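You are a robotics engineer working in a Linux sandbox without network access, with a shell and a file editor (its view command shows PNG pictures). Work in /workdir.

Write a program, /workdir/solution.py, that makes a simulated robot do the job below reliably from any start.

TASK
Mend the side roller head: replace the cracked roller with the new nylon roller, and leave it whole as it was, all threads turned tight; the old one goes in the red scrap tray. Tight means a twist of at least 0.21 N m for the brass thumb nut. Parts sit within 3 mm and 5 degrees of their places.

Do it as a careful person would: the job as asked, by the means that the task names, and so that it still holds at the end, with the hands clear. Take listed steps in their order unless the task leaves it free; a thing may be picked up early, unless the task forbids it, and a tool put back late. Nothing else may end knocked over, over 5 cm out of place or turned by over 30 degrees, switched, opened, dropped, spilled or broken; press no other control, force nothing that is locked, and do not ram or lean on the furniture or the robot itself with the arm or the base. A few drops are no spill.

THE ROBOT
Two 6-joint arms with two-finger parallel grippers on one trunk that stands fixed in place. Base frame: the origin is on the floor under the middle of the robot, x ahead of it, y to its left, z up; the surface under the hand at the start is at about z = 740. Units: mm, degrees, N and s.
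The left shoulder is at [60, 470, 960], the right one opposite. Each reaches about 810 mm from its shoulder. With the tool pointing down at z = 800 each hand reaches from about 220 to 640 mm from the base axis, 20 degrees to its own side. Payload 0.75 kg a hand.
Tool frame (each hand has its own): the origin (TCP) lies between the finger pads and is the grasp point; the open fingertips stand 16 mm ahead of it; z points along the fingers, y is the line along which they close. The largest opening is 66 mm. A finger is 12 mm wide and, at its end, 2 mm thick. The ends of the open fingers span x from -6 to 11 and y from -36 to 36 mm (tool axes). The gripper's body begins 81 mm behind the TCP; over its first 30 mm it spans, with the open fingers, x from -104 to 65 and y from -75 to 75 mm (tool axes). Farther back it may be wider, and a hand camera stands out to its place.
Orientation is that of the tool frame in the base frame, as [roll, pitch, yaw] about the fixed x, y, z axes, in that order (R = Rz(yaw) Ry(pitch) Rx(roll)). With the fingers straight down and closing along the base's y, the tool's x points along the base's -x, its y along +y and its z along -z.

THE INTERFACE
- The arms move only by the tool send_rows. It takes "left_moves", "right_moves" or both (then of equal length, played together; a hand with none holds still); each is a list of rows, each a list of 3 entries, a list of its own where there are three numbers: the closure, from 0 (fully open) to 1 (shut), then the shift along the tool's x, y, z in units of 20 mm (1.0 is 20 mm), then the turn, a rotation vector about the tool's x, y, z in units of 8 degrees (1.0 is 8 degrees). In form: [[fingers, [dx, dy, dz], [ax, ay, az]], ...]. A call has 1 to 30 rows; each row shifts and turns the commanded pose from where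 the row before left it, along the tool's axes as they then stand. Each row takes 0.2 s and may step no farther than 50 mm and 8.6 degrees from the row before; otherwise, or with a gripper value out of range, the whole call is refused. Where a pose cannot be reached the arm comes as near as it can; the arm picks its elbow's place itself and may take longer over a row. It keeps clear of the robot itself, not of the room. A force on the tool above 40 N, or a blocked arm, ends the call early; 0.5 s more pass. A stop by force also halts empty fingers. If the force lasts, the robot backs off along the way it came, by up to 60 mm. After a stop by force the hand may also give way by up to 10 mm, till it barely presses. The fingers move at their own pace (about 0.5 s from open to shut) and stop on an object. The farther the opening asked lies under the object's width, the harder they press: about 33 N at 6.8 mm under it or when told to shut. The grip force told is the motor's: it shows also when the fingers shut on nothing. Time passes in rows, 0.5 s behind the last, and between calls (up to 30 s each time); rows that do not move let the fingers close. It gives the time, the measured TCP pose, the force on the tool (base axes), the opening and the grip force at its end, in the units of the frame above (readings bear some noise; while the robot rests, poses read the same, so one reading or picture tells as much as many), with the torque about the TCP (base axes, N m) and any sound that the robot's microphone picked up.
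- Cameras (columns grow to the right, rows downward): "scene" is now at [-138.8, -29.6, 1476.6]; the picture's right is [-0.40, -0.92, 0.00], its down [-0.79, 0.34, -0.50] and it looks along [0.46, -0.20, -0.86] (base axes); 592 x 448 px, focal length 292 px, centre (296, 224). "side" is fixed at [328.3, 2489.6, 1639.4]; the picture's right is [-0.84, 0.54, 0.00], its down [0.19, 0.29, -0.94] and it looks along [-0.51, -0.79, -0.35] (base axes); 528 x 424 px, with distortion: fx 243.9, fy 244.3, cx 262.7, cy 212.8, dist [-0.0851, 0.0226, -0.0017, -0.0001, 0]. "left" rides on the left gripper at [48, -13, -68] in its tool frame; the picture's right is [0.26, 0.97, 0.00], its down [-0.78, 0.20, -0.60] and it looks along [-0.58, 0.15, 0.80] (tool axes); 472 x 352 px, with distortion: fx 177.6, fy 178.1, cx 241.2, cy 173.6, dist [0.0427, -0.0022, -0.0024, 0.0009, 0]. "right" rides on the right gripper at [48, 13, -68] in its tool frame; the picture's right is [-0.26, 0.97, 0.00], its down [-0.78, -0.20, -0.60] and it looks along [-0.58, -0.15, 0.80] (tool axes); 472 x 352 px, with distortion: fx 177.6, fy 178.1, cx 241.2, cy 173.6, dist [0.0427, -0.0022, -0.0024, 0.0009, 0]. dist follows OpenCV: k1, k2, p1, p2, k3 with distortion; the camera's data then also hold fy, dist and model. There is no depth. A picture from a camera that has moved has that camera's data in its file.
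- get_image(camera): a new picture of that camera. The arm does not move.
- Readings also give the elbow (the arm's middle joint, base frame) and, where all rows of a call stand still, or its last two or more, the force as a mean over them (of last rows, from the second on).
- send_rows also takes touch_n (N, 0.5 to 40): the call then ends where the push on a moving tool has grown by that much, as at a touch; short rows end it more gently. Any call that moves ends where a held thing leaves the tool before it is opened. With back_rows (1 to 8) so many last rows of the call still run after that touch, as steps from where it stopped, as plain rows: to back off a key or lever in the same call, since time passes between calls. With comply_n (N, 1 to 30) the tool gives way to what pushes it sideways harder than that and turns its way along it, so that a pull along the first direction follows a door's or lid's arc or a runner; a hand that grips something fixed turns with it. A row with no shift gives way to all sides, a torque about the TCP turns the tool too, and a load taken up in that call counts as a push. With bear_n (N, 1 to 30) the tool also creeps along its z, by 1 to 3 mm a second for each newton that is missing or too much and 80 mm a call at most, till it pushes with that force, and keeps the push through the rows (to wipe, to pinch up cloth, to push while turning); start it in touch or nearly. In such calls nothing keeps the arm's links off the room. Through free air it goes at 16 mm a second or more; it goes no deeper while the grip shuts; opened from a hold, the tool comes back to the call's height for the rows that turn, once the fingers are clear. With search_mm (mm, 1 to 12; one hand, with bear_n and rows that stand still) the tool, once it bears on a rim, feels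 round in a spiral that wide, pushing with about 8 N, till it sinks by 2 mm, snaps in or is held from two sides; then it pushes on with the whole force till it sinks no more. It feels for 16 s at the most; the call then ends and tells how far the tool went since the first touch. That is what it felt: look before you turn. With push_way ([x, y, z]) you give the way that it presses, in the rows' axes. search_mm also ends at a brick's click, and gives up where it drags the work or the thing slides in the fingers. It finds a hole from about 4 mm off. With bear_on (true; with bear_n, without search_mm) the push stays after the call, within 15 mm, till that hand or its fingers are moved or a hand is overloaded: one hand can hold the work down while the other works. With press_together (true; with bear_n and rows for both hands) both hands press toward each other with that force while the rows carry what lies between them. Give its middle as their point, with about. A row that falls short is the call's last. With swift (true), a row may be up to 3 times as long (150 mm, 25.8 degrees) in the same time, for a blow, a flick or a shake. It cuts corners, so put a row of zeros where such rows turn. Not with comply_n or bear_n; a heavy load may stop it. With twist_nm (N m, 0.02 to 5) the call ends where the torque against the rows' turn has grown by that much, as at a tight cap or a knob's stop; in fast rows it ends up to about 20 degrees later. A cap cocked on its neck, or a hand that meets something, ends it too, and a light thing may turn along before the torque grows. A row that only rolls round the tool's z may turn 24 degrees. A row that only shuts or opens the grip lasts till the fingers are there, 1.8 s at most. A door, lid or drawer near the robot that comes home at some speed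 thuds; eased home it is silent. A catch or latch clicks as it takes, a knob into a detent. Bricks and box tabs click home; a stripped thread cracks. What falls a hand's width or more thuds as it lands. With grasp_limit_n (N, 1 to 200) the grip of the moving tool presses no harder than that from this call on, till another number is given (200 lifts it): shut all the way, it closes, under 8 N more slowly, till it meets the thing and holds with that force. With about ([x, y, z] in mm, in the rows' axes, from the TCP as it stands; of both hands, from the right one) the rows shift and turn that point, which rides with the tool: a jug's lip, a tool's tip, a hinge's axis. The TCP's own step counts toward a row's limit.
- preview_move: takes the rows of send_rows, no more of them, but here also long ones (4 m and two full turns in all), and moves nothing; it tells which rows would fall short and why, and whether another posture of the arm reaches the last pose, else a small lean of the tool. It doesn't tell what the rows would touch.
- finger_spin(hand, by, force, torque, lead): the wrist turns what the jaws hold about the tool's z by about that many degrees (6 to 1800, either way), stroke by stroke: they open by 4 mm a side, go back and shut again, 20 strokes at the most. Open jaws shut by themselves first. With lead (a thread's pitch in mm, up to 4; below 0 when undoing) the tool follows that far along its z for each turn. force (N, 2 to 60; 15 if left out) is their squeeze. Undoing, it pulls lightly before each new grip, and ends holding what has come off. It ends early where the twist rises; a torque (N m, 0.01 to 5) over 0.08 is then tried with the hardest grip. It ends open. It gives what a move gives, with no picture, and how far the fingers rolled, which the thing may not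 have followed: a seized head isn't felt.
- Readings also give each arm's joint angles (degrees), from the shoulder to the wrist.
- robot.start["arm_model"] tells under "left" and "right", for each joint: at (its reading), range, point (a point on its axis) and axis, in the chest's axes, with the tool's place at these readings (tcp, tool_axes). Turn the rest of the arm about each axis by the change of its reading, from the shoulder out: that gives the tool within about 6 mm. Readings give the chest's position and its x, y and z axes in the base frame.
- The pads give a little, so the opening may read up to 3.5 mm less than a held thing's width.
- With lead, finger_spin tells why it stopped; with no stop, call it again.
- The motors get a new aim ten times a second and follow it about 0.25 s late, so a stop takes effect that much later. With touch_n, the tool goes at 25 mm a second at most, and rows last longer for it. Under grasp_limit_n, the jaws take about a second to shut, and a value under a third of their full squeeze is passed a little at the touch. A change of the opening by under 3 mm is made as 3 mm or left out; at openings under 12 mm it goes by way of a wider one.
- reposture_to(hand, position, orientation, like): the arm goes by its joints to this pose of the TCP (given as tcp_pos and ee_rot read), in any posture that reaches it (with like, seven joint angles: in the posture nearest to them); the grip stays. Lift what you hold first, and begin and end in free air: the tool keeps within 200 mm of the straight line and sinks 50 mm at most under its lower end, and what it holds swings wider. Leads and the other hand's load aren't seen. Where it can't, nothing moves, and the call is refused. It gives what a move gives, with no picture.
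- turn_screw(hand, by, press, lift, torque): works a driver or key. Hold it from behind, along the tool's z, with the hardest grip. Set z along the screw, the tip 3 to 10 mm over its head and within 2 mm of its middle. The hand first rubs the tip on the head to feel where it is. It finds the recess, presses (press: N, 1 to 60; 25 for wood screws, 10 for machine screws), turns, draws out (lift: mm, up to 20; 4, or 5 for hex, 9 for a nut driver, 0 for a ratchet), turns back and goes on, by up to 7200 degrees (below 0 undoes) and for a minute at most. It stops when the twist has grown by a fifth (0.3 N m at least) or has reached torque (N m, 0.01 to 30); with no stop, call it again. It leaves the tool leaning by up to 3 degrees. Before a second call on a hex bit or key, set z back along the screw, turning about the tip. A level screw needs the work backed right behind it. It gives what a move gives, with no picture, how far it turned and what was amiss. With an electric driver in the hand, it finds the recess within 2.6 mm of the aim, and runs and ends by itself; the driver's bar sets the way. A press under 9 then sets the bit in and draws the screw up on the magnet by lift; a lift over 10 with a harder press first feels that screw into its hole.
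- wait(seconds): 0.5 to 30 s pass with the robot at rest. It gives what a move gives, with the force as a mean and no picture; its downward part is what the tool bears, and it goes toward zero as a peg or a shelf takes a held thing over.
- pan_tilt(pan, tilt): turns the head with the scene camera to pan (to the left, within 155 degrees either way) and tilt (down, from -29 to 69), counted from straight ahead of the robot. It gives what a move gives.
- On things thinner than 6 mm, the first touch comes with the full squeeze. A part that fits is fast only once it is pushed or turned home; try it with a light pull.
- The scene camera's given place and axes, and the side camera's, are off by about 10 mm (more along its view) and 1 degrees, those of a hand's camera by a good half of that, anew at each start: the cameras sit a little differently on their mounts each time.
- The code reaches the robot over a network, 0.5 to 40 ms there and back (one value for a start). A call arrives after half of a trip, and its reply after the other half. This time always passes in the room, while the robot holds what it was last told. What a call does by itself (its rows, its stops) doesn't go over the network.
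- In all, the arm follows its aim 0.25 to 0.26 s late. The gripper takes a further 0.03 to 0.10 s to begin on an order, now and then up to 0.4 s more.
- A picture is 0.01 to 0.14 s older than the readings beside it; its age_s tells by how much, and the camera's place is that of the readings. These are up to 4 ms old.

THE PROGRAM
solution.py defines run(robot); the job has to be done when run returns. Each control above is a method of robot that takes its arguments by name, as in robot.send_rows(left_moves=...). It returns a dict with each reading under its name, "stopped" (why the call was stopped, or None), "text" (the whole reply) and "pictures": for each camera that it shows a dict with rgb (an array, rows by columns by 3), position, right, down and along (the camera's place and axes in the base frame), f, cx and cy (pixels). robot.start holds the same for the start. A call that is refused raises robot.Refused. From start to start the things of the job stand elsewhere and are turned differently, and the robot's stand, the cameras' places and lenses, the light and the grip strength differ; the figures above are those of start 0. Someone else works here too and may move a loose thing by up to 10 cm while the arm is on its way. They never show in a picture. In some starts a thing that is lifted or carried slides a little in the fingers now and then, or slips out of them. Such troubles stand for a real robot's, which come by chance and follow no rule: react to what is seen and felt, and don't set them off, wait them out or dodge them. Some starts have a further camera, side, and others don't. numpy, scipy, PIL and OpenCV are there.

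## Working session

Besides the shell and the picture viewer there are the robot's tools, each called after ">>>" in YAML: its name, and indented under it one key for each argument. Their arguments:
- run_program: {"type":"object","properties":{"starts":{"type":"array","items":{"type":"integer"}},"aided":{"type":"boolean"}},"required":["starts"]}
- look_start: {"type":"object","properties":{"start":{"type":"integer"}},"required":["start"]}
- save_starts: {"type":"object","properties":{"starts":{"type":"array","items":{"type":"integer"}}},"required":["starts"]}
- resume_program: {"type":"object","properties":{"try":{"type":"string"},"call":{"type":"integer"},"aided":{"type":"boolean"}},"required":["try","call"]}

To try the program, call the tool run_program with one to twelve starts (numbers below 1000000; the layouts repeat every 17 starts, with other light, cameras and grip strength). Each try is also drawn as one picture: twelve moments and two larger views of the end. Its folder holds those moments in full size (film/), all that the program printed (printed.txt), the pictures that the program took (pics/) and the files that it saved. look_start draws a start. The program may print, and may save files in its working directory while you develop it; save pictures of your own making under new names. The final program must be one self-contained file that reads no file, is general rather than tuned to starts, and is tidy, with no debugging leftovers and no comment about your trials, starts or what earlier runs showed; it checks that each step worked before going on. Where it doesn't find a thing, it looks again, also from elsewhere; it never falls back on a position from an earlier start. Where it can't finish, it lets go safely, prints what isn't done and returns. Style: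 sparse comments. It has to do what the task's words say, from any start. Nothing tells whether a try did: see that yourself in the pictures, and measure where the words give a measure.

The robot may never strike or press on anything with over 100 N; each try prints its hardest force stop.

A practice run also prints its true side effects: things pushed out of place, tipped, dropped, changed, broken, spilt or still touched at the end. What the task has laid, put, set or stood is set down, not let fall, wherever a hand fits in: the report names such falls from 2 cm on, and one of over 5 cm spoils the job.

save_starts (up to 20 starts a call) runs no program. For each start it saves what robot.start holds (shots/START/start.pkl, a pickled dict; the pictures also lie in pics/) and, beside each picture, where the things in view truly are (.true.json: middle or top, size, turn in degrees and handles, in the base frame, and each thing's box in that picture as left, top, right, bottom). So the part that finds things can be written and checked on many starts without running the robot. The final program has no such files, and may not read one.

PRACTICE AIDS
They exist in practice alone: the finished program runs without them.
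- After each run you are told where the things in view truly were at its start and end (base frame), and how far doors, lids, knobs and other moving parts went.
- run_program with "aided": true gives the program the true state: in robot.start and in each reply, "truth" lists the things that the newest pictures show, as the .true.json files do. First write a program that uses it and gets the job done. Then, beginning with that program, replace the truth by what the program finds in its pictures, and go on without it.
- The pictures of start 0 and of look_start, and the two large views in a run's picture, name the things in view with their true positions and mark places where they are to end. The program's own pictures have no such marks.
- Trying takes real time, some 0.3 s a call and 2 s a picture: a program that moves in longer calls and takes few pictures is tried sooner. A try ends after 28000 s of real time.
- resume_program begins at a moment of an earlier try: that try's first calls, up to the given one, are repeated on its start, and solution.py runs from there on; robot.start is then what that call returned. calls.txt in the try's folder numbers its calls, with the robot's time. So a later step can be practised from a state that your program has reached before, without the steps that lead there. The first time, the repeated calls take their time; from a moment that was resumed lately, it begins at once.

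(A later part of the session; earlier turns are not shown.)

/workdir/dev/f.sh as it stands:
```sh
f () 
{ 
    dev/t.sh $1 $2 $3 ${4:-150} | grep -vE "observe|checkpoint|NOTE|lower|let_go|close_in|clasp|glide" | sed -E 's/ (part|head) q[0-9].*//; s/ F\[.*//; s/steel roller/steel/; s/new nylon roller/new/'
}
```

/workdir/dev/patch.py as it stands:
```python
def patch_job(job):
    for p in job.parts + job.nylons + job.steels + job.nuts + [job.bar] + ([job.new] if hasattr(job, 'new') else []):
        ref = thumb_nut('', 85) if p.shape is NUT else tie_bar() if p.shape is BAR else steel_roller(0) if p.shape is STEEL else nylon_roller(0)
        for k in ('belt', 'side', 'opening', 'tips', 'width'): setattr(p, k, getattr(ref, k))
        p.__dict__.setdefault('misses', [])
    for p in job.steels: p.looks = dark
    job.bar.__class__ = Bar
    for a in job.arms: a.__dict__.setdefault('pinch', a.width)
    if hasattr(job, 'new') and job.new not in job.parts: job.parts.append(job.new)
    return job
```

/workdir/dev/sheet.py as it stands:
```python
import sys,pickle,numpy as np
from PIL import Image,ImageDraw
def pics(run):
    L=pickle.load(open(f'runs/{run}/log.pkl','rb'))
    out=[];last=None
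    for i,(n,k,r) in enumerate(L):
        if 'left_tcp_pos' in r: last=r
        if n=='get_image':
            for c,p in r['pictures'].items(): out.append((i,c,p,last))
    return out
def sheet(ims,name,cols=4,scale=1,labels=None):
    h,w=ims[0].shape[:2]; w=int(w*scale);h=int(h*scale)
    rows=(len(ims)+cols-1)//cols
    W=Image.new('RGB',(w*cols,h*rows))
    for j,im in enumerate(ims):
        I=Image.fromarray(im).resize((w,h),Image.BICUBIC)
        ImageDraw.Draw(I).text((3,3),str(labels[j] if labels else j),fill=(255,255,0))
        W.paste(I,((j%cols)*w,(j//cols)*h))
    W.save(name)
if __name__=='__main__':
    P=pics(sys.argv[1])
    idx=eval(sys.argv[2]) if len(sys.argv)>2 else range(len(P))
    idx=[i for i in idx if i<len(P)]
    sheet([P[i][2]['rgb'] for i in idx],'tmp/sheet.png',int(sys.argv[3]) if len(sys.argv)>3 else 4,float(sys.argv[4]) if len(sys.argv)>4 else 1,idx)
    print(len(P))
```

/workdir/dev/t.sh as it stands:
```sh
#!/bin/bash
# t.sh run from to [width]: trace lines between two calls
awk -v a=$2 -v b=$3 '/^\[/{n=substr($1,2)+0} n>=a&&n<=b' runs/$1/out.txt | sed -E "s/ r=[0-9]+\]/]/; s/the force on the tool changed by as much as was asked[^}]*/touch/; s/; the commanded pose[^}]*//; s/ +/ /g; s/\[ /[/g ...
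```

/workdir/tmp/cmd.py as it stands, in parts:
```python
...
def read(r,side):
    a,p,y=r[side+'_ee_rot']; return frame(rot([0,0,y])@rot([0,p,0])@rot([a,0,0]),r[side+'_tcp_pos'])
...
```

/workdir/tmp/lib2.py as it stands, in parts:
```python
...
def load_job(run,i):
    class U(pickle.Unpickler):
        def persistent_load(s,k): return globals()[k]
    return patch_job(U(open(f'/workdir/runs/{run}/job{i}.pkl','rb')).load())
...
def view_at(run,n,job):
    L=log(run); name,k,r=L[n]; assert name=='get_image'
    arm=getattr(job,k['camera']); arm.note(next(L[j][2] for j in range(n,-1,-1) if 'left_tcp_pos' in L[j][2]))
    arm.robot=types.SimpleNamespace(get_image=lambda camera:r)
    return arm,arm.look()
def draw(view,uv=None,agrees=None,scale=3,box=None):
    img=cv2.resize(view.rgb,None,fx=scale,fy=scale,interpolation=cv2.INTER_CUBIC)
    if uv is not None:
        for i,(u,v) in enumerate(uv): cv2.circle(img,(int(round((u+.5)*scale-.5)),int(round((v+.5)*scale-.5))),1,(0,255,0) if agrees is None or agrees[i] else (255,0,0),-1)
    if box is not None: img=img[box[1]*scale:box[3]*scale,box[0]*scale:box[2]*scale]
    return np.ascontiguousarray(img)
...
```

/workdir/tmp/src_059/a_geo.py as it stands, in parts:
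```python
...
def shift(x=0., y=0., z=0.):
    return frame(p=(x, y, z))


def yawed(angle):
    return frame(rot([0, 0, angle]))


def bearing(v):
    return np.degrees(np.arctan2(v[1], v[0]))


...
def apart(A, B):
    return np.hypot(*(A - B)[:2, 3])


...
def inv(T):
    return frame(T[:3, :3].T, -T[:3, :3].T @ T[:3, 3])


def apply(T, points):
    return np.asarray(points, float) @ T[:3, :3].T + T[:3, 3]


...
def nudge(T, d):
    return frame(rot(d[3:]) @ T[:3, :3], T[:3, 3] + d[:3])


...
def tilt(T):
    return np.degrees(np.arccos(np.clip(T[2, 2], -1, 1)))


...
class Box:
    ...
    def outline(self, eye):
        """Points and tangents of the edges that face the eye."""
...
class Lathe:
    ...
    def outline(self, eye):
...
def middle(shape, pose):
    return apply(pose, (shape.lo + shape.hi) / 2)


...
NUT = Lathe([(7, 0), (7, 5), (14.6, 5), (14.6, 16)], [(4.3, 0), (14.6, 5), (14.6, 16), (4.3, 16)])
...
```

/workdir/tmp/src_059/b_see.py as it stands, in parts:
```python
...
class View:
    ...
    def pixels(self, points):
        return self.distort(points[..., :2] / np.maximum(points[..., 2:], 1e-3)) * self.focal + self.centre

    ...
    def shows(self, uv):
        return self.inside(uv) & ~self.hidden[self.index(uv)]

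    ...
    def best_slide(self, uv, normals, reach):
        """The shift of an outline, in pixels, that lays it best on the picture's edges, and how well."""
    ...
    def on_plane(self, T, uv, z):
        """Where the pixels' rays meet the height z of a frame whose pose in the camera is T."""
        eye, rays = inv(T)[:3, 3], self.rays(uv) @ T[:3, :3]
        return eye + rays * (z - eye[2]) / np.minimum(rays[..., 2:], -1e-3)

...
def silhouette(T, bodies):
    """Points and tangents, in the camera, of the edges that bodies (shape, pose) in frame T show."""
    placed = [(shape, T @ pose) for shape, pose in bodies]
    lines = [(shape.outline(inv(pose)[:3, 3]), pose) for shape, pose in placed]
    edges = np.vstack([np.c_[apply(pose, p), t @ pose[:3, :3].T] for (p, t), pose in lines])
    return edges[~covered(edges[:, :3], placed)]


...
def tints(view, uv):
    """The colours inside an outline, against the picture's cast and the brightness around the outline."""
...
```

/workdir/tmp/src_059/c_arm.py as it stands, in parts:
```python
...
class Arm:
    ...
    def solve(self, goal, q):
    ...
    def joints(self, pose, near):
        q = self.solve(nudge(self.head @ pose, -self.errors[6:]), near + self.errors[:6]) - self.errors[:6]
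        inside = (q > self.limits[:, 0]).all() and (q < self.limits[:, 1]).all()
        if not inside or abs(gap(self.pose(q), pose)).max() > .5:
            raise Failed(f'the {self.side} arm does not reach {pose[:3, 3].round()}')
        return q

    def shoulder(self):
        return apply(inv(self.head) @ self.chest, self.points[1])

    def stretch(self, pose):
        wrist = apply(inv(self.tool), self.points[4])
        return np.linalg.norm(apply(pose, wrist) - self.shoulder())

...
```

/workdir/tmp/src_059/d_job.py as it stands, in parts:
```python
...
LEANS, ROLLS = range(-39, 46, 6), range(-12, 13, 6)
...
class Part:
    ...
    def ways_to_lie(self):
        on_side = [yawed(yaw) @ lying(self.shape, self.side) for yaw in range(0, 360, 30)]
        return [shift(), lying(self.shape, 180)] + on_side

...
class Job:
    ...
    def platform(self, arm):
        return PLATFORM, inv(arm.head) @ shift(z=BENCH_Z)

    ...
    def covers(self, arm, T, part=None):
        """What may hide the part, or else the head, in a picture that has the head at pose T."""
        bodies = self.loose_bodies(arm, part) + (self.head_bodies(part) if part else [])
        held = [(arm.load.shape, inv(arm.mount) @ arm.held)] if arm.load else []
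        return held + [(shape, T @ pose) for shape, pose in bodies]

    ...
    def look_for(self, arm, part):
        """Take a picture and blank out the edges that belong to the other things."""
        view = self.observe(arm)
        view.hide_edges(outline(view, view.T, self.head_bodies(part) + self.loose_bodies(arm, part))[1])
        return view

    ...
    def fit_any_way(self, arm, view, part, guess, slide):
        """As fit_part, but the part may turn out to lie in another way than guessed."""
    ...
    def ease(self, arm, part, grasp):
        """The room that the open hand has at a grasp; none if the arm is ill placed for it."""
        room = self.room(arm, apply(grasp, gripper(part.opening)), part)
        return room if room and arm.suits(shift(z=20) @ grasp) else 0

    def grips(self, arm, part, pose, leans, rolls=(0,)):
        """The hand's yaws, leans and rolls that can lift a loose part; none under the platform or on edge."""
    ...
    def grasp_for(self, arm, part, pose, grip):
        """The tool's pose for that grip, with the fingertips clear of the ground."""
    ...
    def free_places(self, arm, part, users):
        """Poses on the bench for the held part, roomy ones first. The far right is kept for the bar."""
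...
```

```bash
cd /workdir && . dev/f.sh; f 060_start80 330 380 230 | head -50; echo; f 060_start68 170 330 230 | head -70
```

```text
[331 t=1017] pick_up L steel (-30.92 39 0) -> True tcp[-127.2 -25.7 46.9] w45.2 load[-130.1 -52. 33.4] tilt[-74.8 7.]
[337 t=1029] set_down L [-200. 160. 0.] -> True tcp[-196.8 161.3 68.6] w66.0
[340 t=1039] spot R steel [-201.8 161.7 -0.8] fit_any_way -> True [-201.9 160.7 0.1] tilt0 TRUE [-201. 161. 16.]t0
[340 t=1039] make_handy R steel -> (100 2 0) tcp[-190.3 132.8 87.9] w66.0
[340 t=1039] RESULT ok steel 181
[342 t=1045] spot R tie bar [-109.9 -299.4 1.4] fit_any_way -> True [-109.3 -300.6 1.4] tilt0 TRUE [-106. -297. 9.]t0
[342 t=1045] make_handy R tie bar 0 -> (70.54 0 0) tcp[-111.5 -298.7 145.] w66.0
[345 t=1051] spot R tie bar [-109.3 -300.6 1.4] fit_part -> True [-109.7 -300.6 1.8] tilt0 TRUE [-106. -297. 9.]t0
[350 t=1056] pick_up R tie bar (70.54 0 0) -> True tcp[-113.4 -302.2 48.] w27.7 load[-113.6 -301.1 28.3] tilt[-0.2 0.6] yaw-89.97
[351 t=1060] DROPPED tie bar from [-113.6 -69.5 58.8] tilt [-11. 0. -0.]
[351 t=1060] FAILED TRY: test drop
[355 t=1065] free_hand -> None
[357 t=1067] spot R tie bar [-111.5 -24.6 0.] fit_any_way -> True [-84.5 -69.8 0.9] tilt0 TRUE [-82. -68. 8.]t0
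[357 t=1067] any_grip tie bar -> (L (-11.83 33 0)) 
[361 t=1080] spot L tie bar [-84.5 -69.8 0.9] fit_part -> True [-84.7 -68.4 0.8] tilt0 TRUE [-66. -65. 8.]t0
[366 t=1084] pick_up L tie bar (-11.83 33 0) -> True tcp[-87.7 -61.4 33.6] w27.8 load[-86.6 -65.4 14.] tilt[0.5 0.6] yaw104.39
[366 t=1084] make_handy R tie bar RAISED Failed there is no room on the bench for the tie bar
[366 t=1084] FAILED TRY: there is no room on the bench for the tie bar
[367 t=1086] free_hand RAISED Failed there is no room on the bench for the tie bar
[368 t=1088] free_hand RAISED Failed there is no room on the bench for the tie bar
[369 t=1090] free_hand RAISED Failed there is no room on the bench for the tie bar
[370 t=1091] free_hand RAISED Failed there is no room on the bench for the tie bar
[370 t=1091] RESULT LOST tie bar 20 there is no room on the bench for the tie bar
[371 t=1093] free_hand RAISED Failed there is no room on the bench for the tie bar

[171 t=334] spot R steel [-169.3 -109.7 24.5] fit_part -> True [-171.2 -111.1 27.6] tilt180 TRUE [-137. -46. 37.]t1
[176 t=339] pick_up R steel (125 39 0) -> True tcp[-165.2 -113.6 39.5] w45.1 load[-172.2 -113.3 48.6] tilt[179.7 7.4]
[182 t=358] set_down R [-168. -106.5 28.2] -> True tcp[-168.9 -115.8 73.3] w65.8
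[184 t=362] spot R steel [-167. -105.3 28.3] fit_any_way -> False [-167. -105.3 28.3] tilt102 TRUE [-155. -79. 16.]t0
[186 t=365] sightings R steel -> ([-157.1 -73.7 -1.9] [-159.3 -99.8 23.4] [-55.9 -225.9 12.1]) tilt0 tilt77 tilt77 TRUE [-155. -79. 16.]t0
[188 t=381] spot R steel [-157.1 -73.7 -1.9] fit_any_way -> True [-157.9 -74.7 0.6] tilt0 TRUE [-155. -79. 16.]t0
[188 t=381] make_handy R steel -> (25 0 0) tcp[-176.8 -86.5 94.] w65.8
[188 t=381] RESULT ok steel 31
[190 t=385] spot R tie bar [-109.5 -300.5 0.9] fit_any_way -> True [-109.1 -299.4 1.1] tilt0 TRUE [-108. -304. 7.]t0
[190 t=385] make_handy R tie bar 0 -> (61.68 0 0) tcp[-110.8 -300.7 145.9] w65.8
[193 t=393] spot R tie bar [-109.1 -299.4 1.1] fit_part -> True [-109. -300. 0.8] tilt0 TRUE [-108. -304. 7.]t0
[198 t=398] pick_up R tie bar (61.68 0 0) -> True tcp[-113.5 -300.8 48.] w27.6 load[-113.8 -300.8 28.4] tilt[-0.1 0.8] yaw-89.86
[199 t=404] DROPPED tie bar from [-45.1 -20.4 134.1] tilt [13. -0. 0.]
[199 t=404] FAILED TRY: test drop
[203 t=408] free_hand -> None
[205 t=410] pose_on_post R view tie bar -> None
[207 t=412] pose_on_post R view tie bar -> None
[209 t=415] spot R tie bar [-10.3 -23.2 0.] fit_any_way -> True [-85.6 -30.3 33.1] tilt12 TRUE [-83. -28. 7.]t180
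[209 t=415] any_grip tie bar -> (L (-28.67 3 0)) 
[213 t=426] spot L tie bar [-85.6 -30.3 33.1] fit_part -> False [-85.6 -30.3 33.1] tilt12 TRUE [-89. -28. 8.]t180
[213 t=426] pick_up L tie bar (-28.67 3 0) -> False tcp[-85.7 -28.4 88.4] w49.3
[216 t=434] spot R tie bar [-85.6 -30.3 33.1] fit_any_way -> True [-86.1 -22.5 0.7] tilt0 TRUE [-83. -28. 7.]t180
[216 t=434] any_grip tie bar -> (L (-28.53 -3 -6)) 
[220 t=446] spot L tie bar [-86.1 -22.5 0.7] fit_part -> True [-85.6 -22.7 -0.3] tilt0 TRUE [-89. -28. 8.]t180
[225 t=451] pick_up L tie bar (-28.53 -3 -6) -> True tcp[-86.9 -23.5 46.2] w28.3 load[-86.4 -22. 26.1] tilt[-1.4 0.1] yaw91.85
[230 t=459] set_down L [-170. 200. 0.] -> False tcp[-171.7 200.3 66.9] w27.6 load[-171.2 202.5 46.6] tilt[0.5 0.2] yaw89.92
[236 t=467] set_down L [-170. 260. 0.] -> True tcp[-172.4 262.2 63.5] w47.9
[238 t=470] spot L tie bar [-170.7 261. 0.7] fit_any_way -> True [-171.1 262.4 1.1] tilt0 TRUE [-171. 257. 9.]t180
[238 t=470] any_grip tie bar -> (L (-43.70 -3 0)) 
[241 t=475] spot L tie bar [-171.1 262.4 1.1] fit_part -> True [-171. 262.3 1.1] tilt0 TRUE [-171. 257. 9.]t180
[246 t=480] pick_up L tie bar (-43.70 -3 0) -> True tcp[-172.3 261.8 48.1] w27.6 load[-172.1 261.9 29.5] tilt[0. -0.2] yaw89.86
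[251 t=486] set_down L [-170. 200. 0.] -> False tcp[-169.9 200.3 64.3] w27.6 load[-169.8 200.4 45.7] tilt[0.4 0.1] yaw89.74
[257 t=493] set_down L [-170. 260. 0.] -> True tcp[-171.1 256.7 62.9] w47.6
[259 t=496] spot L tie bar [-169.7 259.8 0.5] fit_any_way -> True [-170. 260.8 1.1] tilt0 TRUE [-170. 256. 9.]t180
[259 t=496] any_grip tie bar -> (L (-43.45 -3 0)) 
[262 t=501] spot L tie bar [-170. 260.8 1.1] fit_part -> True [-169.8 261.1 1.] tilt0 TRUE [-170. 256. 9.]t180
[267 t=507] pick_up L tie bar (-43.45 -3 0) -> True tcp[-172.4 262.2 47.4] w27.6 load[-172.4 262.8 27.5] tilt[0.6 0.5] yaw90.19
[273 t=515] set_down L [-170. 200. 0.] -> True tcp[-167.9 197.7 63.4] w47.6
[276 t=524] spot R tie bar [-168. 197.2 0.5] fit_any_way -> True [-168.3 197.2 0.4] tilt0 TRUE [-163. 193. 8.]t180
[276 t=524] any_grip tie bar -> (L (-36.92 -3 0)) 
[280 t=537] spot L tie bar [-168.3 197.2 0.4] fit_part -> True [-168. 198.1 1.] tilt0 TRUE [-168. 193. 8.]t180
[285 t=542] pick_up L tie bar (-36.92 -3 0) -> True tcp[-170. 199.5 46.7] w27.6 load[-169.8 199.7 27.7] tilt[0.4 -0.] yaw90.23
[291 t=550] set_down L [-170. 200. 0.] -> True tcp[-171. 203.1 62.1] w47.6
[294 t=559] spot R tie bar [-170.1 200.6 1.] fit_any_way -> True [-170.7 200.7 0.8] tilt0 TRUE [-165. 196. 8.]t179
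[294 t=559] any_grip tie bar -> (L (-36.82 -3 0)) 
[298 t=572] spot L tie bar [-170.7 200.7 0.8] fit_part -> True [-170.3 201.6 1.] tilt0 TRUE [-170. 196. 8.]t179
[303 t=577] pick_up L tie bar (-36.82 -3 0) -> True tcp[-169.6 203.5 46.8] w27.6 load[-169.2 201.1 28.3] tilt[0. -0.6] yaw90.10
[309 t=584] set_down L [-170. 200. 0.] -> True tcp[-169.8 203.2 60.8] w47.6
[312 t=593] spot R tie bar [-169.6 199.4 0.6] fit_any_way -> True [-170.2 199.2 0.5] tilt0 TRUE [-165. 195. 8.]t180
[312 t=593] any_grip tie bar -> (L (-36.73 -3 0)) 
[316 t=606] spot L tie bar [-170.2 199.2 0.5] fit_part -> True [-169.5 200. 0.9] tilt0 TRUE [-170. 195. 8.]t180
[321 t=611] pick_up L tie bar (-36.73 -3 0) -> True tcp[-171. 203.2 45.] w27.6 load[-170.8 202.1 26.5] tilt[0.6 0.1] yaw90.65
[327 t=618] set_down L [-170. 200. 0.] -> True tcp[-169.8 201.9 60.7] w47.6
[330 t=627] spot R tie bar [-169.9 198.9 1.1] fit_any_way -> True [-170.6 199.1 1.] tilt0 TRUE [-165. 195. 8.]t180
[330 t=627] any_grip tie bar -> (L (-36.56 -3 0)) 
```

```bash
cd /workdir && grep -hE "RESULT|DROPPED" runs/060_*/out.txt | cut -c1-170; ls runs/060_start80 runs/060_start68 | head -70
```

```text
[158 t=299 r=224] DROPPED steel roller from [-102.2  -35.1   97.5] tilt [-2. 10. -0.]
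[188 t=381 r=318] RESULT ok steel roller 31
[199 t=404 r=336] DROPPED tie bar from [-45.1 -20.4 134.1] tilt [13. -0.  0.]
[804 t=1519 r=1121] RESULT LOST tie bar 606 the tie bar does not come to stand within reach
[824 t=1568 r=1167] DROPPED new nylon roller from [-67.9   6.9 134. ] tilt [ 1.  1. -0.]
[851 t=1601 r=1189] RESULT ok new nylon roller 28
[862 t=1619 r=1200] DROPPED right thumb nut from [-44.5 -98.1 134.1] tilt [-2.  7.  0.]
[986 t=1835 r=1353] RESULT ok right thumb nut 125
[998 t=1856 r=1367] DROPPED left thumb nut from [-49.9 138.5 134.2] tilt [ 19. -15.   0.]
[1218 t=2824 r=2451] RESULT LOST left thumb nut 221 the left thumb nut lies where no hand can take it
[1234 t=2851 r=2468] DROPPED steel roller from [-52.2 -33.2 134.1] tilt [-3. -5. -0.]
[1355 t=3167 r=2807] RESULT ok steel roller 122
[1366 t=3184 r=2818] DROPPED right thumb nut from [-94.3 -25.7 110.7] tilt [16. -9. -0.]
[1412 t=3285 r=2902] RESULT ok right thumb nut 47
[169 t=337 r=247] DROPPED steel roller from [-141.   -39.1   50.8] tilt [18. -4. -0.]
[211 t=414 r=318] RESULT ok steel roller 43
[222 t=434 r=330] DROPPED tie bar from [-113.8 -161.8   50.9] tilt [-8. -0.  0.]
[244 t=466 r=358] RESULT ok tie bar 23
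[255 t=484 r=369] DROPPED new nylon roller from [-63.7  66.7 134. ] tilt [-9. -7. -0.]
[310 t=598 r=471] RESULT ok new nylon roller 56
[321 t=614 r=482] DROPPED right thumb nut from [-110.5 -109.8   60. ] tilt [-13.   6.   0.]
[374 t=723 r=626] RESULT LOST right thumb nut 54 the right arm does not reach [-112.  274.   26.]
[187 t=424 r=302] DROPPED steel roller from [-121.   -40.1   68.2] tilt [ 0.  3. -0.]
[193 t=431 r=306] RESULT ok steel roller 7
[204 t=451 r=319] DROPPED tie bar from [-111.9 -277.4   50.4] tilt [-14.   0.  -0.]
[210 t=459 r=327] RESULT ok tie bar 7
[221 t=477 r=338] DROPPED new nylon roller from [-97.9 148.   66.9] tilt [-14.   6.  -0.]
[231 t=507 r=382] RESULT ok new nylon roller 11
[242 t=524 r=391] DROPPED right thumb nut from [-75.2 -92.2 134.2] tilt [ -6. -11.  -0.]
[304 t=632 r=494] RESULT ok right thumb nut 63
[315 t=648 r=504] DROPPED left thumb nut from [-100.7  -95.4   67.3] tilt [-17.  11.  -0.]
[376 t=774 r=630] RESULT ok left thumb nut 62
[387 t=794 r=643] DROPPED tie bar from [-119.1 -200.1   50.8] tilt [26.  0. -0.]
[478 t=964 r=783] RESULT ok tie bar 92
[489 t=982 r=794] DROPPED steel roller from [-94.6 -29.6 113. ] tilt [ 4. 23. -0.]
[922 t=2746 r=3146] RESULT LOST steel roller 434 the steel roller is not to be seen
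[937 t=2769 r=3165] DROPPED right thumb nut from [-98.8 -93.   94.9] tilt [-3. -1.  0.]
[979 t=2848 r=3250] RESULT ok right thumb nut 43
[990 t=2863 r=3264] DROPPED left thumb nut from [-107.8 -118.7   43. ] tilt [-18.   2.   0.]
[1045 t=2954 r=3357] RESULT ok left thumb nut 56
[1056 t=2975 r=3379] DROPPED tie bar from [-84.8  -0.1 121. ] tilt [29.  0. -0.]
[1118 t=3083 r=3503] RESULT LOST tie bar 63 the tie bar lies where no hand can take it
[151 t=298 r=221] DROPPED steel roller from [-97.3  14.1 101.2] tilt [-15. -13.   0.]
[201 t=422 r=328] RESULT ok steel roller 51
[229 t=479 r=369] DROPPED tie bar from [-137.1  -70.2   50.8] tilt [-2. -0. -0.]
[252 t=516 r=397] RESULT ok tie bar 24
[263 t=535 r=408] DROPPED new nylon roller from [-79.2 161.1 113.3] tilt [ -6. -18.  -0.]
[273 t=566 r=456] RESULT ok new nylon roller 11
[284 t=584 r=467] DROPPED right thumb nut from [-54.2 -79.7 134.2] tilt [ 8. -7. -0.]
[335 t=687 r=564] RESULT ok right thumb nut 52
[346 t=709 r=579] DROPPED left thumb nut from [-35.4   8.3 134.3] tilt [-22.   7.   0.]
[560 t=1648 r=1779] RESULT LOST left thumb nut 215 the left thumb nut does not come to stand within reach
[575 t=1676 r=1796] DROPPED tie bar from [-112.6    2.    56.9] tilt [16. -0.  0.]
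[581 t=1685 r=1803] RESULT ok tie bar 7
[592 t=1701 r=1814] DROPPED steel roller from [-154.9  155.6   34.4] tilt [-8. -5.  0.]
[602 t=1727 r=1842] RESULT ok steel roller 11
[613 t=1743 r=1853] DROPPED right thumb nut from [-144.4  289.9   50.6] tilt [5. 4. 0.]
[623 t=1769 r=1882] RESULT ok right thumb nut 11
[634 t=1788 r=1899] DROPPED tie bar from [-116.4   -1.5   58.5] tilt [-31.  -0.   0.]
[640 t=1796 r=1906] RESULT ok tie bar 7
[194 t=443 r=322] DROPPED steel roller from [-71.7 -28.7 134.2] tilt [-8. 14. -0.]
[247 t=588 r=479] RESULT ok steel roller 54
[258 t=608 r=492] DROPPED tie bar from [-112.7  -20.1   58.9] tilt [-10.  -0.   0.]
[280 t=640 r=522] RESULT ok tie bar 23
[291 t=659 r=535] DROPPED new nylon roller from [-31.4  23.7 134. ] tilt [-8. -5.  0.]
[317 t=690 r=558] RESULT ok new nylon roller 27
[328 t=705 r=569] DROPPED right thumb nut from [ -79.  -111.2  134.3] tilt [ 22. -10.   0.]
[354 t=754 r=628] RESULT ok right thumb nut 27
[366 t=775 r=640] DROPPED left thumb nut from [-45.7 132.7 149. ] tilt [  0. -28.   0.]
[376 t=801 r=675] RESULT ok left thumb nut 11
[388 t=822 r=688] DROPPED tie bar from [-114.1 -278.6   50.7] tilt [-30.   0.  -0.]
[394 t=829 r=693] RESULT ok tie bar 7
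[405 t=845 r=705] DROPPED steel roller from [-144.5  -84.8   66. ] tilt [11.  7. -0.]
[431 t=893 r=758] RESULT ok steel roller 27
[446 t=929 r=800] DROPPED right thumb nut from [ -28.6 -108.1  134.1] tilt [-7. -3.  0.]
[536 t=1084 r=940] RESULT ok right thumb nut 91
[548 t=1106 r=952] DROPPED left thumb nut from [ 40.6 202.8  33.8] tilt [22. -8.  0.]
[554 t=1113 r=956] RESULT ok left thumb nut 7
[566 t=1136 r=969] DROPPED tie bar from [-143.4 -284.8   44.8] tilt [-4.  0. -0.]
[572 t=1144 r=976] RESULT ok tie bar 7
[160 t=308 r=232] DROPPED steel roller from [-51.8 -14.6 134.1] tilt [-1. 12. -0.]
[340 t=1039 r=1172] RESULT ok steel roller 181
[351 t=1060 r=1185] DROPPED tie bar from [-113.6  -69.5   58.8] tilt [-11.   0.  -0.]
[370 t=1091 r=1208] RESULT LOST tie bar 20 there is no room on the bench for the tie bar
runs/060_start68:
calls.txt
film
film.png
job0.pkl
job1.pkl
job2.pkl
job20.pkl
job20_158.pkl
job21.pkl
job21_199.pkl
job21_345.pkl
job21_493.pkl
job21_508.pkl
job21_656.pkl
job21_804.pkl
job22.pkl
job22_824.pkl
job23.pkl
job23_862.pkl
job23_883.pkl
job23_904.pkl
job24.pkl
job24_1045.pkl
job24_1103.pkl
job24_1163.pkl
job24_1211.pkl
job24_1218.pkl
job24_998.pkl
job26.pkl
job26_1234.pkl
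job26_1254.pkl
job27.pkl
job27_1366.pkl
job3.pkl
job4.pkl
job5.pkl
log.pkl
out.txt
pics
printed.txt
solution.py
v015.jpg
v017.jpg
v022.jpg
v024.jpg
v026.jpg
v029.jpg
v033.jpg
v035.jpg
v065.jpg
v073.jpg
v075.jpg
v1004.jpg
v1006.jpg
v1008.jpg
v101.jpg
v1010.jpg
v1012.jpg
v1015.jpg
v1018.jpg
v1021.jpg
v1024.jpg
v1026.jpg
v1028.jpg
v1031.jpg
v1034.jpg
v1036.jpg
v1038.jpg
v1041.jpg
```

```bash
cd /workdir && ls runs/060_start80/*.pkl runs/060_start69/*.pkl runs/060_start73/*.pkl runs/060_start70/*.pkl | tr '\n' ' '; cat > tmp/b1.py <<'EOF'
exec(open('/workdir/tmp/lib2.py').read())
def show(job):
    for p in job.parts:
        if not p.on_head: print('  ',p.name,p.pose[:3,3].round(),'tilt',round(tilt(p.pose)),'yaw',round(bearing(p.pose[:,0])))
    print('   tray',job.tray[:3,3].round(),'shoulders',job.left.shoulder().round(),job.right.shoulder().round(),'platform x',apply(job.platform(job.right)[1],[190,0,0]).round())
for run,ck,pose in (('060_start80','21_351',shift(-84.5,-69.8,.9)@yawed(104.4)),('060_start68','21_199',shift(-86,-22.5,.7)@yawed(91.8))):
    job=load_job(run,ck); job.bar.pose=pose; job.right.load=None
    print(run); show(job)
    for arm in job.arms:
        res=[(round(job.ease(arm,job.bar,job.grasp_for(arm,job.bar,pose,g)),1),tuple(round(x) for x in g)) for g in job.grips(arm,job.bar,pose,LEANS,ROLLS)]
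        print(arm.side,sorted(res,reverse=True)[:12])
EOF
python tmp/b1.py
```

```text
runs/060_start69/job0.pkl runs/060_start69/job1.pkl runs/060_start69/job2.pkl runs/060_start69/job20.pkl runs/060_start69/job20_169.pkl runs/060_start69/job21.pkl runs/060_start69/job21_222.pkl runs/060_start69/job22.pkl runs/060_start69/job22_255.pkl runs/060_start69/job23.pkl runs/060_start69/job23_321.pkl runs/060_start69/job23_358.pkl runs/060_start69/job3.pkl runs/060_start69/job4.pkl runs/060_start69/job5.pkl runs/060_start69/log.pkl runs/060_start70/job0.pkl runs/060_start70/job1.pkl runs/060_start70/job2.pkl runs/060_start70/job20.pkl runs/060_start70/job20_187.pkl runs/060_start70/job21.pkl runs/060_start70/job21_204.pkl runs/060_start70/job22.pkl runs/060_start70/job22_221.pkl runs/060_start70/job23.pkl runs/060_start70/job23_242.pkl runs/060_start70/job24.pkl runs/060_start70/job24_315.pkl runs/060_start70/job24_334.pkl runs/060_start70/job25.pkl runs/060_start70/job25_387.pkl runs/060_start70/job25_414.pkl runs/060_start70/job25_442.pkl runs/060_start70/job26.pkl runs/060_start70/job26_489.pkl runs/060_start70/job26_550.pkl runs/060_start70/job26_635.pkl runs/060_start70/job26_736.pkl runs/060_start70/job26_874.pkl runs/060_start70/job26_922.pkl runs/060_start70/job27.pkl runs/060_start70/job27_937.pkl runs/060_start70/job28.pkl runs/060_start70/job28_990.pkl runs/060_start70/job29.pkl runs/060_start70/job29_1056.pkl runs/060_start70/job29_1086.pkl runs/060_start70/job29_1100.pkl runs/060_start70/job29_1106.pkl runs/060_start70/job29_1112.pkl runs/060_start70/job29_1118.pkl runs/060_start70/job3.pkl runs/060_start70/job4.pkl runs/060_start70/job5.pkl runs/060_start70/log.pkl runs/060_start73/job0.pkl runs/060_start73/job1.pkl runs/060_start73/job2.pkl runs/060_start73/job20.pkl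 runs/060_start73/job20_151.pkl runs/060_start73/job21.pkl runs/060_start73/job21_229.pkl runs/060_start73/job22.pkl runs/060_start73/job22_263.pkl runs/060_start73/job23.pkl runs/060_start73/job23_284.pkl runs/060_start73/job23_325.pkl runs/060_start73/job24.pkl runs/060_start73/job24_346.pkl runs/060_start73/job24_376.pkl runs/060_start73/job24_408.pkl runs/060_start73/job24_442.pkl runs/060_start73/job24_494.pkl runs/060_start73/job24_560.pkl runs/060_start73/job25.pkl runs/060_start73/job25_575.pkl runs/060_start73/job26.pkl runs/060_start73/job26_592.pkl runs/060_start73/job27.pkl runs/060_start73/job27_613.pkl runs/060_start73/job29.pkl runs/060_start73/job29_634.pkl runs/060_start73/job3.pkl runs/060_start73/job4.pkl runs/060_start73/job5.pkl runs/060_start73/log.pkl runs/060_start80/job0.pkl runs/060_start80/job1.pkl runs/060_start80/job2.pkl runs/060_start80/job20.pkl runs/060_start80/job20_160.pkl runs/060_start80/job20_214.pkl runs/060_start80/job21.pkl runs/060_start80/job21_351.pkl runs/060_start80/job21_366.pkl runs/060_start80/job3.pkl runs/060_start80/job4.pkl runs/060_start80/job5.pkl runs/060_start80/log.pkl 060_start80
   steel roller [-202.  161.    0.] tilt 0 yaw 165
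   tie bar [-84. -70.   1.] tilt 0 yaw 104
   right thumb nut [-124. -120.    2.] tilt 0 yaw -83
   left thumb nut [-110.  261.    2.] tilt 0 yaw 134
   new nylon roller [-113.  164.    1.] tilt 0 yaw 0
   tray [  14. -277.    0.] shoulders [-380.  541.  223.] [-386. -400.  224.] platform x [-261.   71.    2.]
left [(np.float64(15.9), (-11, 33, -12)), (np.float64(15.9), (-11, 27, -12)), (np.float64(14.9), (-11, 33, -6)), (np.float64(14.9), (-11, 27, -6)), (np.float64(11.5), (-11, 33, 0)), (np.float64(11.2), (169, -33, 0)), (np.float64(8.4), (-11, 27, 0)), (np.float64(6.4), (169, -27, -6)), (np.float64(4.6), (-11, 33, 6)), (np.float64(4.2), (-11, 39, 6)), (np.float64(2.8), (169, -33, -6)), (np.float64(2.8), (-11, 27, 6))]
right [(np.float64(16.0), (-123, 39, -12)), (np.float64(16.0), (-123, 9, -12)), (np.float64(15.9), (-123, 33, -12)), (np.float64(15.9), (-123, 27, -12)), (np.float64(15.9), (-123, 21, -12)), (np.float64(15.9), (-123, 15, -12)), (np.float64(15.8), (-123, 45, -12)), (np.float64(15.6), (57, -39, 12)), (np.float64(15.3), (57, -33, 12)), (np.float64(15.1), (57, -27, 12)), (np.float64(15.0), (-123, 3, -12)), (np.float64(14.9), (57, -21, 12))]
060_start68
   steel roller [-158.  -75.    1.] tilt 0 yaw -120
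   tie bar [-86. -22.   1.] tilt 0 yaw 92
   right thumb nut [-111. -120.    1.] tilt 0 yaw -80
   left thumb nut [-112.  202.    1.] tilt 0 yaw 134
   new nylon roller [-107.   72.    1.] tilt 0 yaw 0
   tray [  15. -277.    0.] shoulders [-388.  488.  224.] [-391. -452.  223.] platform x [-257.   17.    2.]
left [(np.float64(17.3), (-29, 3, -12)), (np.float64(17.0), (-29, 9, -12)), (np.float64(16.9), (-29, -3, -12)), (np.float64(13.6), (151, -9, 12)), (np.float64(12.3), (-29, 9, -6)), (np.float64(11.4), (151, -3, 6)), (np.float64(11.3), (-29, 15, -12)), (np.float64(11.1), (-29, 3, -6)), (np.float64(10.4), (151, 3, 6)), (np.float64(10.4), (-29, -3, -6)), (np.float64(7.2), (151, -15, 12)), (np.float64(5.9), (-29, 15, -6))]
right [(np.float64(17.3), (-143, 3, -12)), (np.float64(17.2), (37, -3, 12)), (np.float64(17.0), (-143, 9, -12)), (np.float64(16.9), (-143, -3, -12)), (np.float64(16.8), (37, 3, 12)), (np.float64(16.4), (37, 9, 12)), (np.float64(14.6), (-143, -9, -12)), (np.float64(13.6), (37, -9, 12)), (np.float64(12.3), (-143, 9, -6)), (np.float64(11.7), (37, 15, 12)), (np.float64(11.4), (37, -3, 6)), (np.float64(11.3), (-143, 15, -12))]
```

```bash
cd /workdir && cat > tmp/b2.py <<'EOF'
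exec(open('/workdir/tmp/lib2.py').read())
job=load_job('060_start69','23_358'); arm=job.right; part=arm.load
print(arm.q, arm.limits.T, arm.stretch(arm.pose()))
for p in job.parts:
    if not p.on_head: print('  ',p.name,p.pose[:3,3].round(),'tilt',round(tilt(p.pose)))
t=time.time()
for i,place in zip(range(6),job.free_places(arm,part,[arm])):
    g=place@inv(arm.held)
    out=[]
    for z in (45,20,10,0,-8):
        try: out.append((z,round(arm.stretch(shift(z=z)@g)),arm.joints(shift(z=z)@g,arm.q).round()))
        except Failed as e: out.append((z,'X',arm.solve(nudge(arm.head@shift(z=z)@g,-arm.errors[6:]),arm.q).round()))
    print(place[:3,3].round(),round(time.time()-t,1)); [print('    ',o) for o in out]
EOF
python tmp/b2.py
```

```text
[67.76 69.49 38.07  0.66 26.58 -1.98] [[-175. -104.    2. -175. -105. -175.]
 [ 175.   70.  178.  175.  126.  175.]] 589.6724454902053
   steel roller [-178.  -49.    1.] tilt 0
   tie bar [-113. -299.    1.] tilt 0
   right thumb nut [-141. -120.   18.] tilt 180
   left thumb nut [-94. 221.   1.] tilt 0
   new nylon roller [-141.   90.    2.] tilt 0
[-113.  273.   16.] 5.6
     (45, 586, array([68., 65., 41.,  0., 27., -1.]))
     (20, 587, array([68., 68., 40.,  0., 25., -1.]))
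     (10, 588, array([68., 69., 40.,  0., 24., -1.]))
     (0, 'X', array([68., 71., 39., -1., 25.,  0.]))
     (-8, 'X', array([68., 72., 38., -1., 25.,  0.]))
[-118. -139.   16.] 6.1
     (45, 306, array([ 65.,  23., 131., -80.,  42., 140.]))
     (20, 308, array([ 65.,  27., 130., -84.,  41., 146.]))
     (10, 310, array([ 65.,  29., 130., -86.,  41., 149.]))
     (0, 312, array([ 65.,  31., 130., -88.,  41., 151.]))
     (-8, 313, array([ 65.,  33., 129., -89.,  41., 153.]))
[-109.  -88.   16.] 6.4
     (45, 347, array([  30.,   26.,  122.,   77.,   41., -135.]))
     (20, 349, array([  30.,   31.,  121.,   81.,   40., -141.]))
     (10, 350, array([  30.,   33.,  121.,   83.,   40., -143.]))
     (0, 352, array([  30.,   34.,  121.,   84.,   40., -145.]))
     (-8, 353, array([  30.,   36.,  120.,   86.,   40., -147.]))
[-124.  -88.   16.] 6.4
     (45, 338, array([  31.,   26.,  124.,   78.,   41., -137.]))
     (20, 340, array([  31.,   30.,  123.,   82.,   40., -143.]))
     (10, 341, array([  31.,   32.,  123.,   84.,   40., -145.]))
     (0, 343, array([  31.,   34.,  123.,   85.,   40., -147.]))
     (-8, 344, array([  31.,   35.,  122.,   87.,   40., -149.]))
[-94. -88.  16.] 6.5
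     (45, 357, array([  29.,   27.,  119.,   76.,   41., -133.]))
     (20, 358, array([  29.,   32.,  119.,   80.,   40., -139.]))
     (10, 360, array([  29.,   33.,  119.,   82.,   40., -141.]))
     (0, 361, array([  29.,   35.,  118.,   83.,   40., -143.]))
     (-8, 363, array([  29.,   37.,  118.,   85.,   40., -145.]))
[-133. -144.   16.] 6.6
     (45, 411, array([  26.,   34.,  106.,   40.,   70., -146.]))
     (20, 413, array([  26.,   37.,  106.,   41.,   68., -148.]))
     (10, 414, array([  26.,   39.,  105.,   41.,   67., -149.]))
     (0, 415, array([  26.,   40.,  105.,   42.,   66., -150.]))
     (-8, 416, array([  26.,   42.,  105.,   42.,   65., -151.]))
```

```bash
cd /workdir && . dev/f.sh; f 060_start73 346 470 250 | cut -c1-250 | head -60; ls -t tmp/*.py | head -5
```

```text
[346 t=709] DROPPED left thumb nut from [-35.4 8.3 134.3] tilt [-22. 7. 0.]
[346 t=709] FAILED TRY: test drop
[350 t=713] free_hand -> None
[352 t=716] spot R left thumb nut [-23.8 47.3 0.] fit_any_way -> False [-23.8 47.3 0.] tilt0 TRUE [-162. 307. 7.]t0
[354 t=718] sightings R left thumb nut -> () TRUE [-162. 307. 7.]t0
[356 t=734] sightings R left thumb nut -> () TRUE [-162. 307. 7.]t0
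[358 t=748] sightings R left thumb nut -> () TRUE [-162. 307. 7.]t0
[360 t=766] sightings R left thumb nut -> () TRUE [-162. 307. 6.]t0
[362 t=782] sightings R left thumb nut -> () TRUE [-162. 307. 7.]t0
[365 t=802] sightings L left thumb nut -> () TRUE [-147. 298. 9.]t0
[368 t=823] sightings R left thumb nut -> () TRUE
[371 t=841] sightings L left thumb nut -> () TRUE [-147. 298. 9.]t0
[374 t=857] sightings R left thumb nut -> () TRUE [-162. 307. 6.]t0
[376 t=873] sightings R left thumb nut -> () TRUE [-162. 307. 6.]t0
[376 t=873] make_handy R left thumb nut RAISED Failed the left thumb nut is not to be seen
[376 t=873] FAILED TRY: the left thumb nut is not to be seen
[380 t=889] free_hand -> None
[382 t=895] spot R left thumb nut [-23.8 47.3 0.] fit_any_way -> False [-23.8 47.3 0.] tilt0 TRUE [-162. 307. 6.]t0
[384 t=897] sightings R left thumb nut -> () TRUE [-162. 307. 6.]t0
[386 t=912] sightings R left thumb nut -> () TRUE [-162. 307. 6.]t0
[388 t=927] sightings R left thumb nut -> () TRUE [-162. 307. 6.]t0
[390 t=944] sightings R left thumb nut -> () TRUE [-162. 307. 6.]t0
[392 t=961] sightings R left thumb nut -> ([-274.2 -48.3 16.7]) tilt90 TRUE [-162. 307. 6.]t0
[394 t=980] spot R left thumb nut [-274.2 -48.3 16.7] fit_any_way -> False [-23.8 47.3 0.] tilt0 TRUE [-162. 307. 6.]t0
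[397 t=989] sightings L left thumb nut -> () TRUE [-147. 298. 8.]t0
[400 t=1010] sightings R left thumb nut -> () TRUE
[403 t=1030] sightings L left thumb nut -> () TRUE [-147. 298. 8.]t0
[406 t=1047] sightings R left thumb nut -> () TRUE [-162. 307. 6.]t0
[408 t=1062] sightings R left thumb nut -> () TRUE [-162. 307. 6.]t0
[408 t=1062] make_handy R left thumb nut RAISED Failed the left thumb nut is not to be seen
[408 t=1062] FAILED TRY: the left thumb nut is not to be seen
[412 t=1080] free_hand -> None
[414 t=1085] spot R left thumb nut [-23.8 47.3 0.] fit_any_way -> False [-23.8 47.3 0.] tilt0 TRUE [-162. 307. 6.]t0
[416 t=1087] sightings R left thumb nut -> () TRUE [-162. 307. 6.]t0
[418 t=1103] sightings R left thumb nut -> () TRUE [-162. 307. 6.]t0
[420 t=1118] sightings R left thumb nut -> () TRUE [-162. 307. 6.]t0
[422 t=1135] sightings R left thumb nut -> () TRUE [-162. 307. 6.]t0
[424 t=1150] sightings R left thumb nut -> ([-281.2 -59.2 -0.5]) tilt0 TRUE [-162. 307. 6.]t0
[426 t=1168] spot R left thumb nut [-281.2 -59.2 -0.5] fit_any_way -> False [-23.8 47.3 0.] tilt0 TRUE [-162. 307. 6.]t0
[429 t=1177] sightings L left thumb nut -> () TRUE [-147. 298. 8.]t0
[432 t=1197] sightings R left thumb nut -> () TRUE
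[435 t=1215] sightings L left thumb nut -> ([-27. 417.3 15.1]) tilt90 TRUE [-147. 298. 8.]t0
[437 t=1231] spot L left thumb nut [-27. 417.3 15.1] fit_any_way -> False [-23.8 47.3 0.] tilt0 TRUE [-147. 298. 8.]t0
[440 t=1237] sightings R left thumb nut -> () TRUE [-162. 307. 6.]t0
[442 t=1253] sightings R left thumb nut -> () TRUE [-162. 307. 6.]t0
[442 t=1253] make_handy R left thumb nut RAISED Failed the left thumb nut is not to be seen
[442 t=1253] FAILED TRY: the left thumb nut is not to be seen
[446 t=1270] free_hand -> None
[448 t=1275] spot R left thumb nut [-23.8 47.3 0.] fit_any_way -> False [-23.8 47.3 0.] tilt0 TRUE [-162. 307. 6.]t0
[450 t=1278] sightings R left thumb nut -> () TRUE [-162. 307. 6.]t0
[452 t=1294] sightings R left thumb nut -> () TRUE [-162. 307. 6.]t0
[454 t=1309] sightings R left thumb nut -> () TRUE [-162. 307. 6.]t0
[456 t=1327] sightings R left thumb nut -> () TRUE [-162. 307. 6.]t0
[458 t=1344] sightings R left thumb nut -> ([-283.5 -57.4 13.8]) tilt90 TRUE [-162. 307. 6.]t0
[460 t=1363] spot R left thumb nut [-283.5 -57.4 13.8] fit_any_way -> True [-280.4 -58.9 -0.6] tilt0 TRUE [-162. 307. 6.]t0
[460 t=1363] any_grip left thumb nut -> None 
[460 t=1363] any_hold left thumb nut -> (R (0 0 45)) 
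[463 t=1368] spot R left thumb nut [-280.4 -58.9 -0.6] fit_part -> True [-281.2 -58.5 -2.6] tilt0 TRUE [-162. 307. 6.]t0
[466 t=1372] shove left thumb nut -> None
[468 t=1375] spot R left thumb nut [-281.2 -58.5 -2.6] fit_any_way -> False [-281.2 -58.5 -2.6] tilt0 TRUE [-162. 307. 6.]t0
tmp/b2.py
tmp/b1.py
tmp/solution_059.py
tmp/e63.py
tmp/t65.py
```

```bash
cd /workdir && cat tmp/t65.py | head -40; cat > tmp/b3.py <<'EOF'
exec(open('/workdir/tmp/lib2.py').read())
run='060_start73'
def sweep2(view, T, shape, nodes, covers, part):
    found = []
    for node in nodes:
        point = middle(shape, node)
        seen = apply(T, point)
        if seen[2] < .5 * np.linalg.norm(seen) or not view.shows(view.pixels(seen)):
            continue
        bodies = [(shape, shift())]
        _, uv, normals = outline(view, T @ node, bodies, covers)
        if len(uv) > .4 * len(silhouette(T @ node, bodies)):
            slide, score = view.best_slide(uv, normals, int(30 * view.focal[0] / seen[2]) + 1)
            col=part.looks(*tints(view, uv+slide).T).mean()
            found.append((score, col, shift(*view.on_plane(T, view.pixels(seen) + slide, point[2]) - point) @ node))
    return found
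for n in (365,371):
    job=load_job(run,'24_376'); part=job.nuts[1]
    arm,view=view_at(run,n,job); arm.look=lambda:view
    view=job.look_for(arm,part)
    places = [shift(x, y) for x in range(-300, 251, 50) for y in range(-600, 501, 50)]
    nodes = [place @ way for place in places for way in part.ways_to_lie() if apart(place, inv(view.T)) < 380]
    t=time.time(); F=sweep2(view,view.T,NUT,nodes,job.covers(arm,view.T,part),part); print(n,len(nodes),time.time()-t, view.anchored)
    F.sort(key=lambda f:-f[0]); best=[]
    for s,c,p in F:
        if all(np.linalg.norm(middle(NUT,p-o[2]))>15 for o in best): best.append((s,c,p))
    for i,(s,c,p) in enumerate(best[:60]):
        hit=np.hypot(p[0,3]+155,p[1,3]-302)<30
        if i<20 or hit: print(i,round(s,2),round(c,2),p[:3,3].round(),round(tilt(p)),'<<<' if hit else '', [round(job.fit_any_way(arm,view,part,p,6)[0])] if hit else '')
    cv2.imwrite(f'tmp/v{n}.png',draw(view,scale=2)[...,::-1])
EOF
python tmp/b3.py
```

```text
import re,glob,numpy as np
rows=[]
for f in glob.glob('/workdir/runs/05[08]*/out.txt')+glob.glob('/workdir/runs/040*/out.txt'):
    for l in open(f):
        m=re.search(r'reach_for (\w) (.*?) \[(.*?)\] -> None tcp\[(.*?)\]',l)
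        if m: rows.append((m[2][-9:],float(m[4].split()[2])-float(m[3].split()[2])))
for k in sorted(set(r[0] for r in rows)):
    v=np.sort([r[1] for r in rows if r[0]==k]); print(k,len(v),np.percentile(v,[0,5,25,50,75,95,100]).round(1),v[:6].round(1))
365 1904 14.099413871765137 True
0 4.83 0.0 [ 60. 484.   0.] 0  
1 4.7 0.0 [ 61. 409.   0.] 0  
2 4.43 0.0 [128. 413.   0.] 0  
3 4.06 0.1 [126. 483.  15.] 90  
4 4.03 0.27 [ 29. 488.  15.] 90  
5 3.55 0.0 [-55.  88.  15.] 90  
6 3.43 0.0 [ -4. 146.  -0.] 0  
7 3.42 0.0 [257.  86.  15.] 90  
8 3.4 0.0 [293.  91.  15.] 90  
9 3.34 0.0 [276. 112.  15.] 90  
10 3.33 0.0 [317. 100.  15.] 90  
11 3.33 0.13 [ 57. 386.  15.] 90  
12 3.26 0.13 [-35. 371.  15.] 90  
13 3.23 0.0 [254. 187.  15.] 90  
14 3.21 0.0 [-36.  35.  15.] 90  
15 3.14 0.43 [106. 489.  15.] 90  
16 3.14 0.04 [134. 375.  15.] 90  
17 3.12 0.88 [ -4. 409.   0.] 0  
18 3.05 0.0 [290. 167.  15.] 90  
19 3.03 0.0 [295. 518.   0.] 0  
371 1232 10.368735790252686 False
0 4.98 0.0 [ 61. 407.  16.] 180  
1 4.9 0.0 [ 60. 479.  16.] 180  
2 3.75 0.11 [ 62. 372.  15.] 90  
3 3.73 0.14 [131. 485.   0.] 0  
4 3.49 0.0 [ -3. 480.   0.] 0  
5 3.38 0.0 [-34. 360.  15.] 90  
6 3.33 0.62 [-30. 408.  15.] 90  
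7 3.24 0.18 [-17. 374.  15.] 90  
8 3.24 0.0 [-31. 479.  15.] 90  
9 3.22 0.0 [106. 378.  15.] 90  
10 3.11 0.31 [-45. 501.   0.] 0  
11 3.1 1.0 [ -2. 405.  16.] 180  
12 3.09 0.25 [-63. 455.  15.] 90  
13 3.07 0.83 [111. 495.  15.] 90  
14 3.03 0.62 [-15. 512.  15.] 90  
15 3.02 1.0 [-17. 435.  15.] 90  
16 2.95 0.27 [ 56. 511.  15.] 90  
17 2.92 0.26 [-44. 470.  15.] 90  
18 2.92 0.0 [ 85. 527.  15.] 90  
19 2.91 0.0 [ 48. 390.  15.] 90  
23 2.63 0.41 [-137.  311.    0.] 0 <<< [0]
57 1.02 0.39 [-164.  293.   15.] 90 <<< [0]
58 1.02 0.25 [-143.  315.   15.] 90 <<< [0]
```

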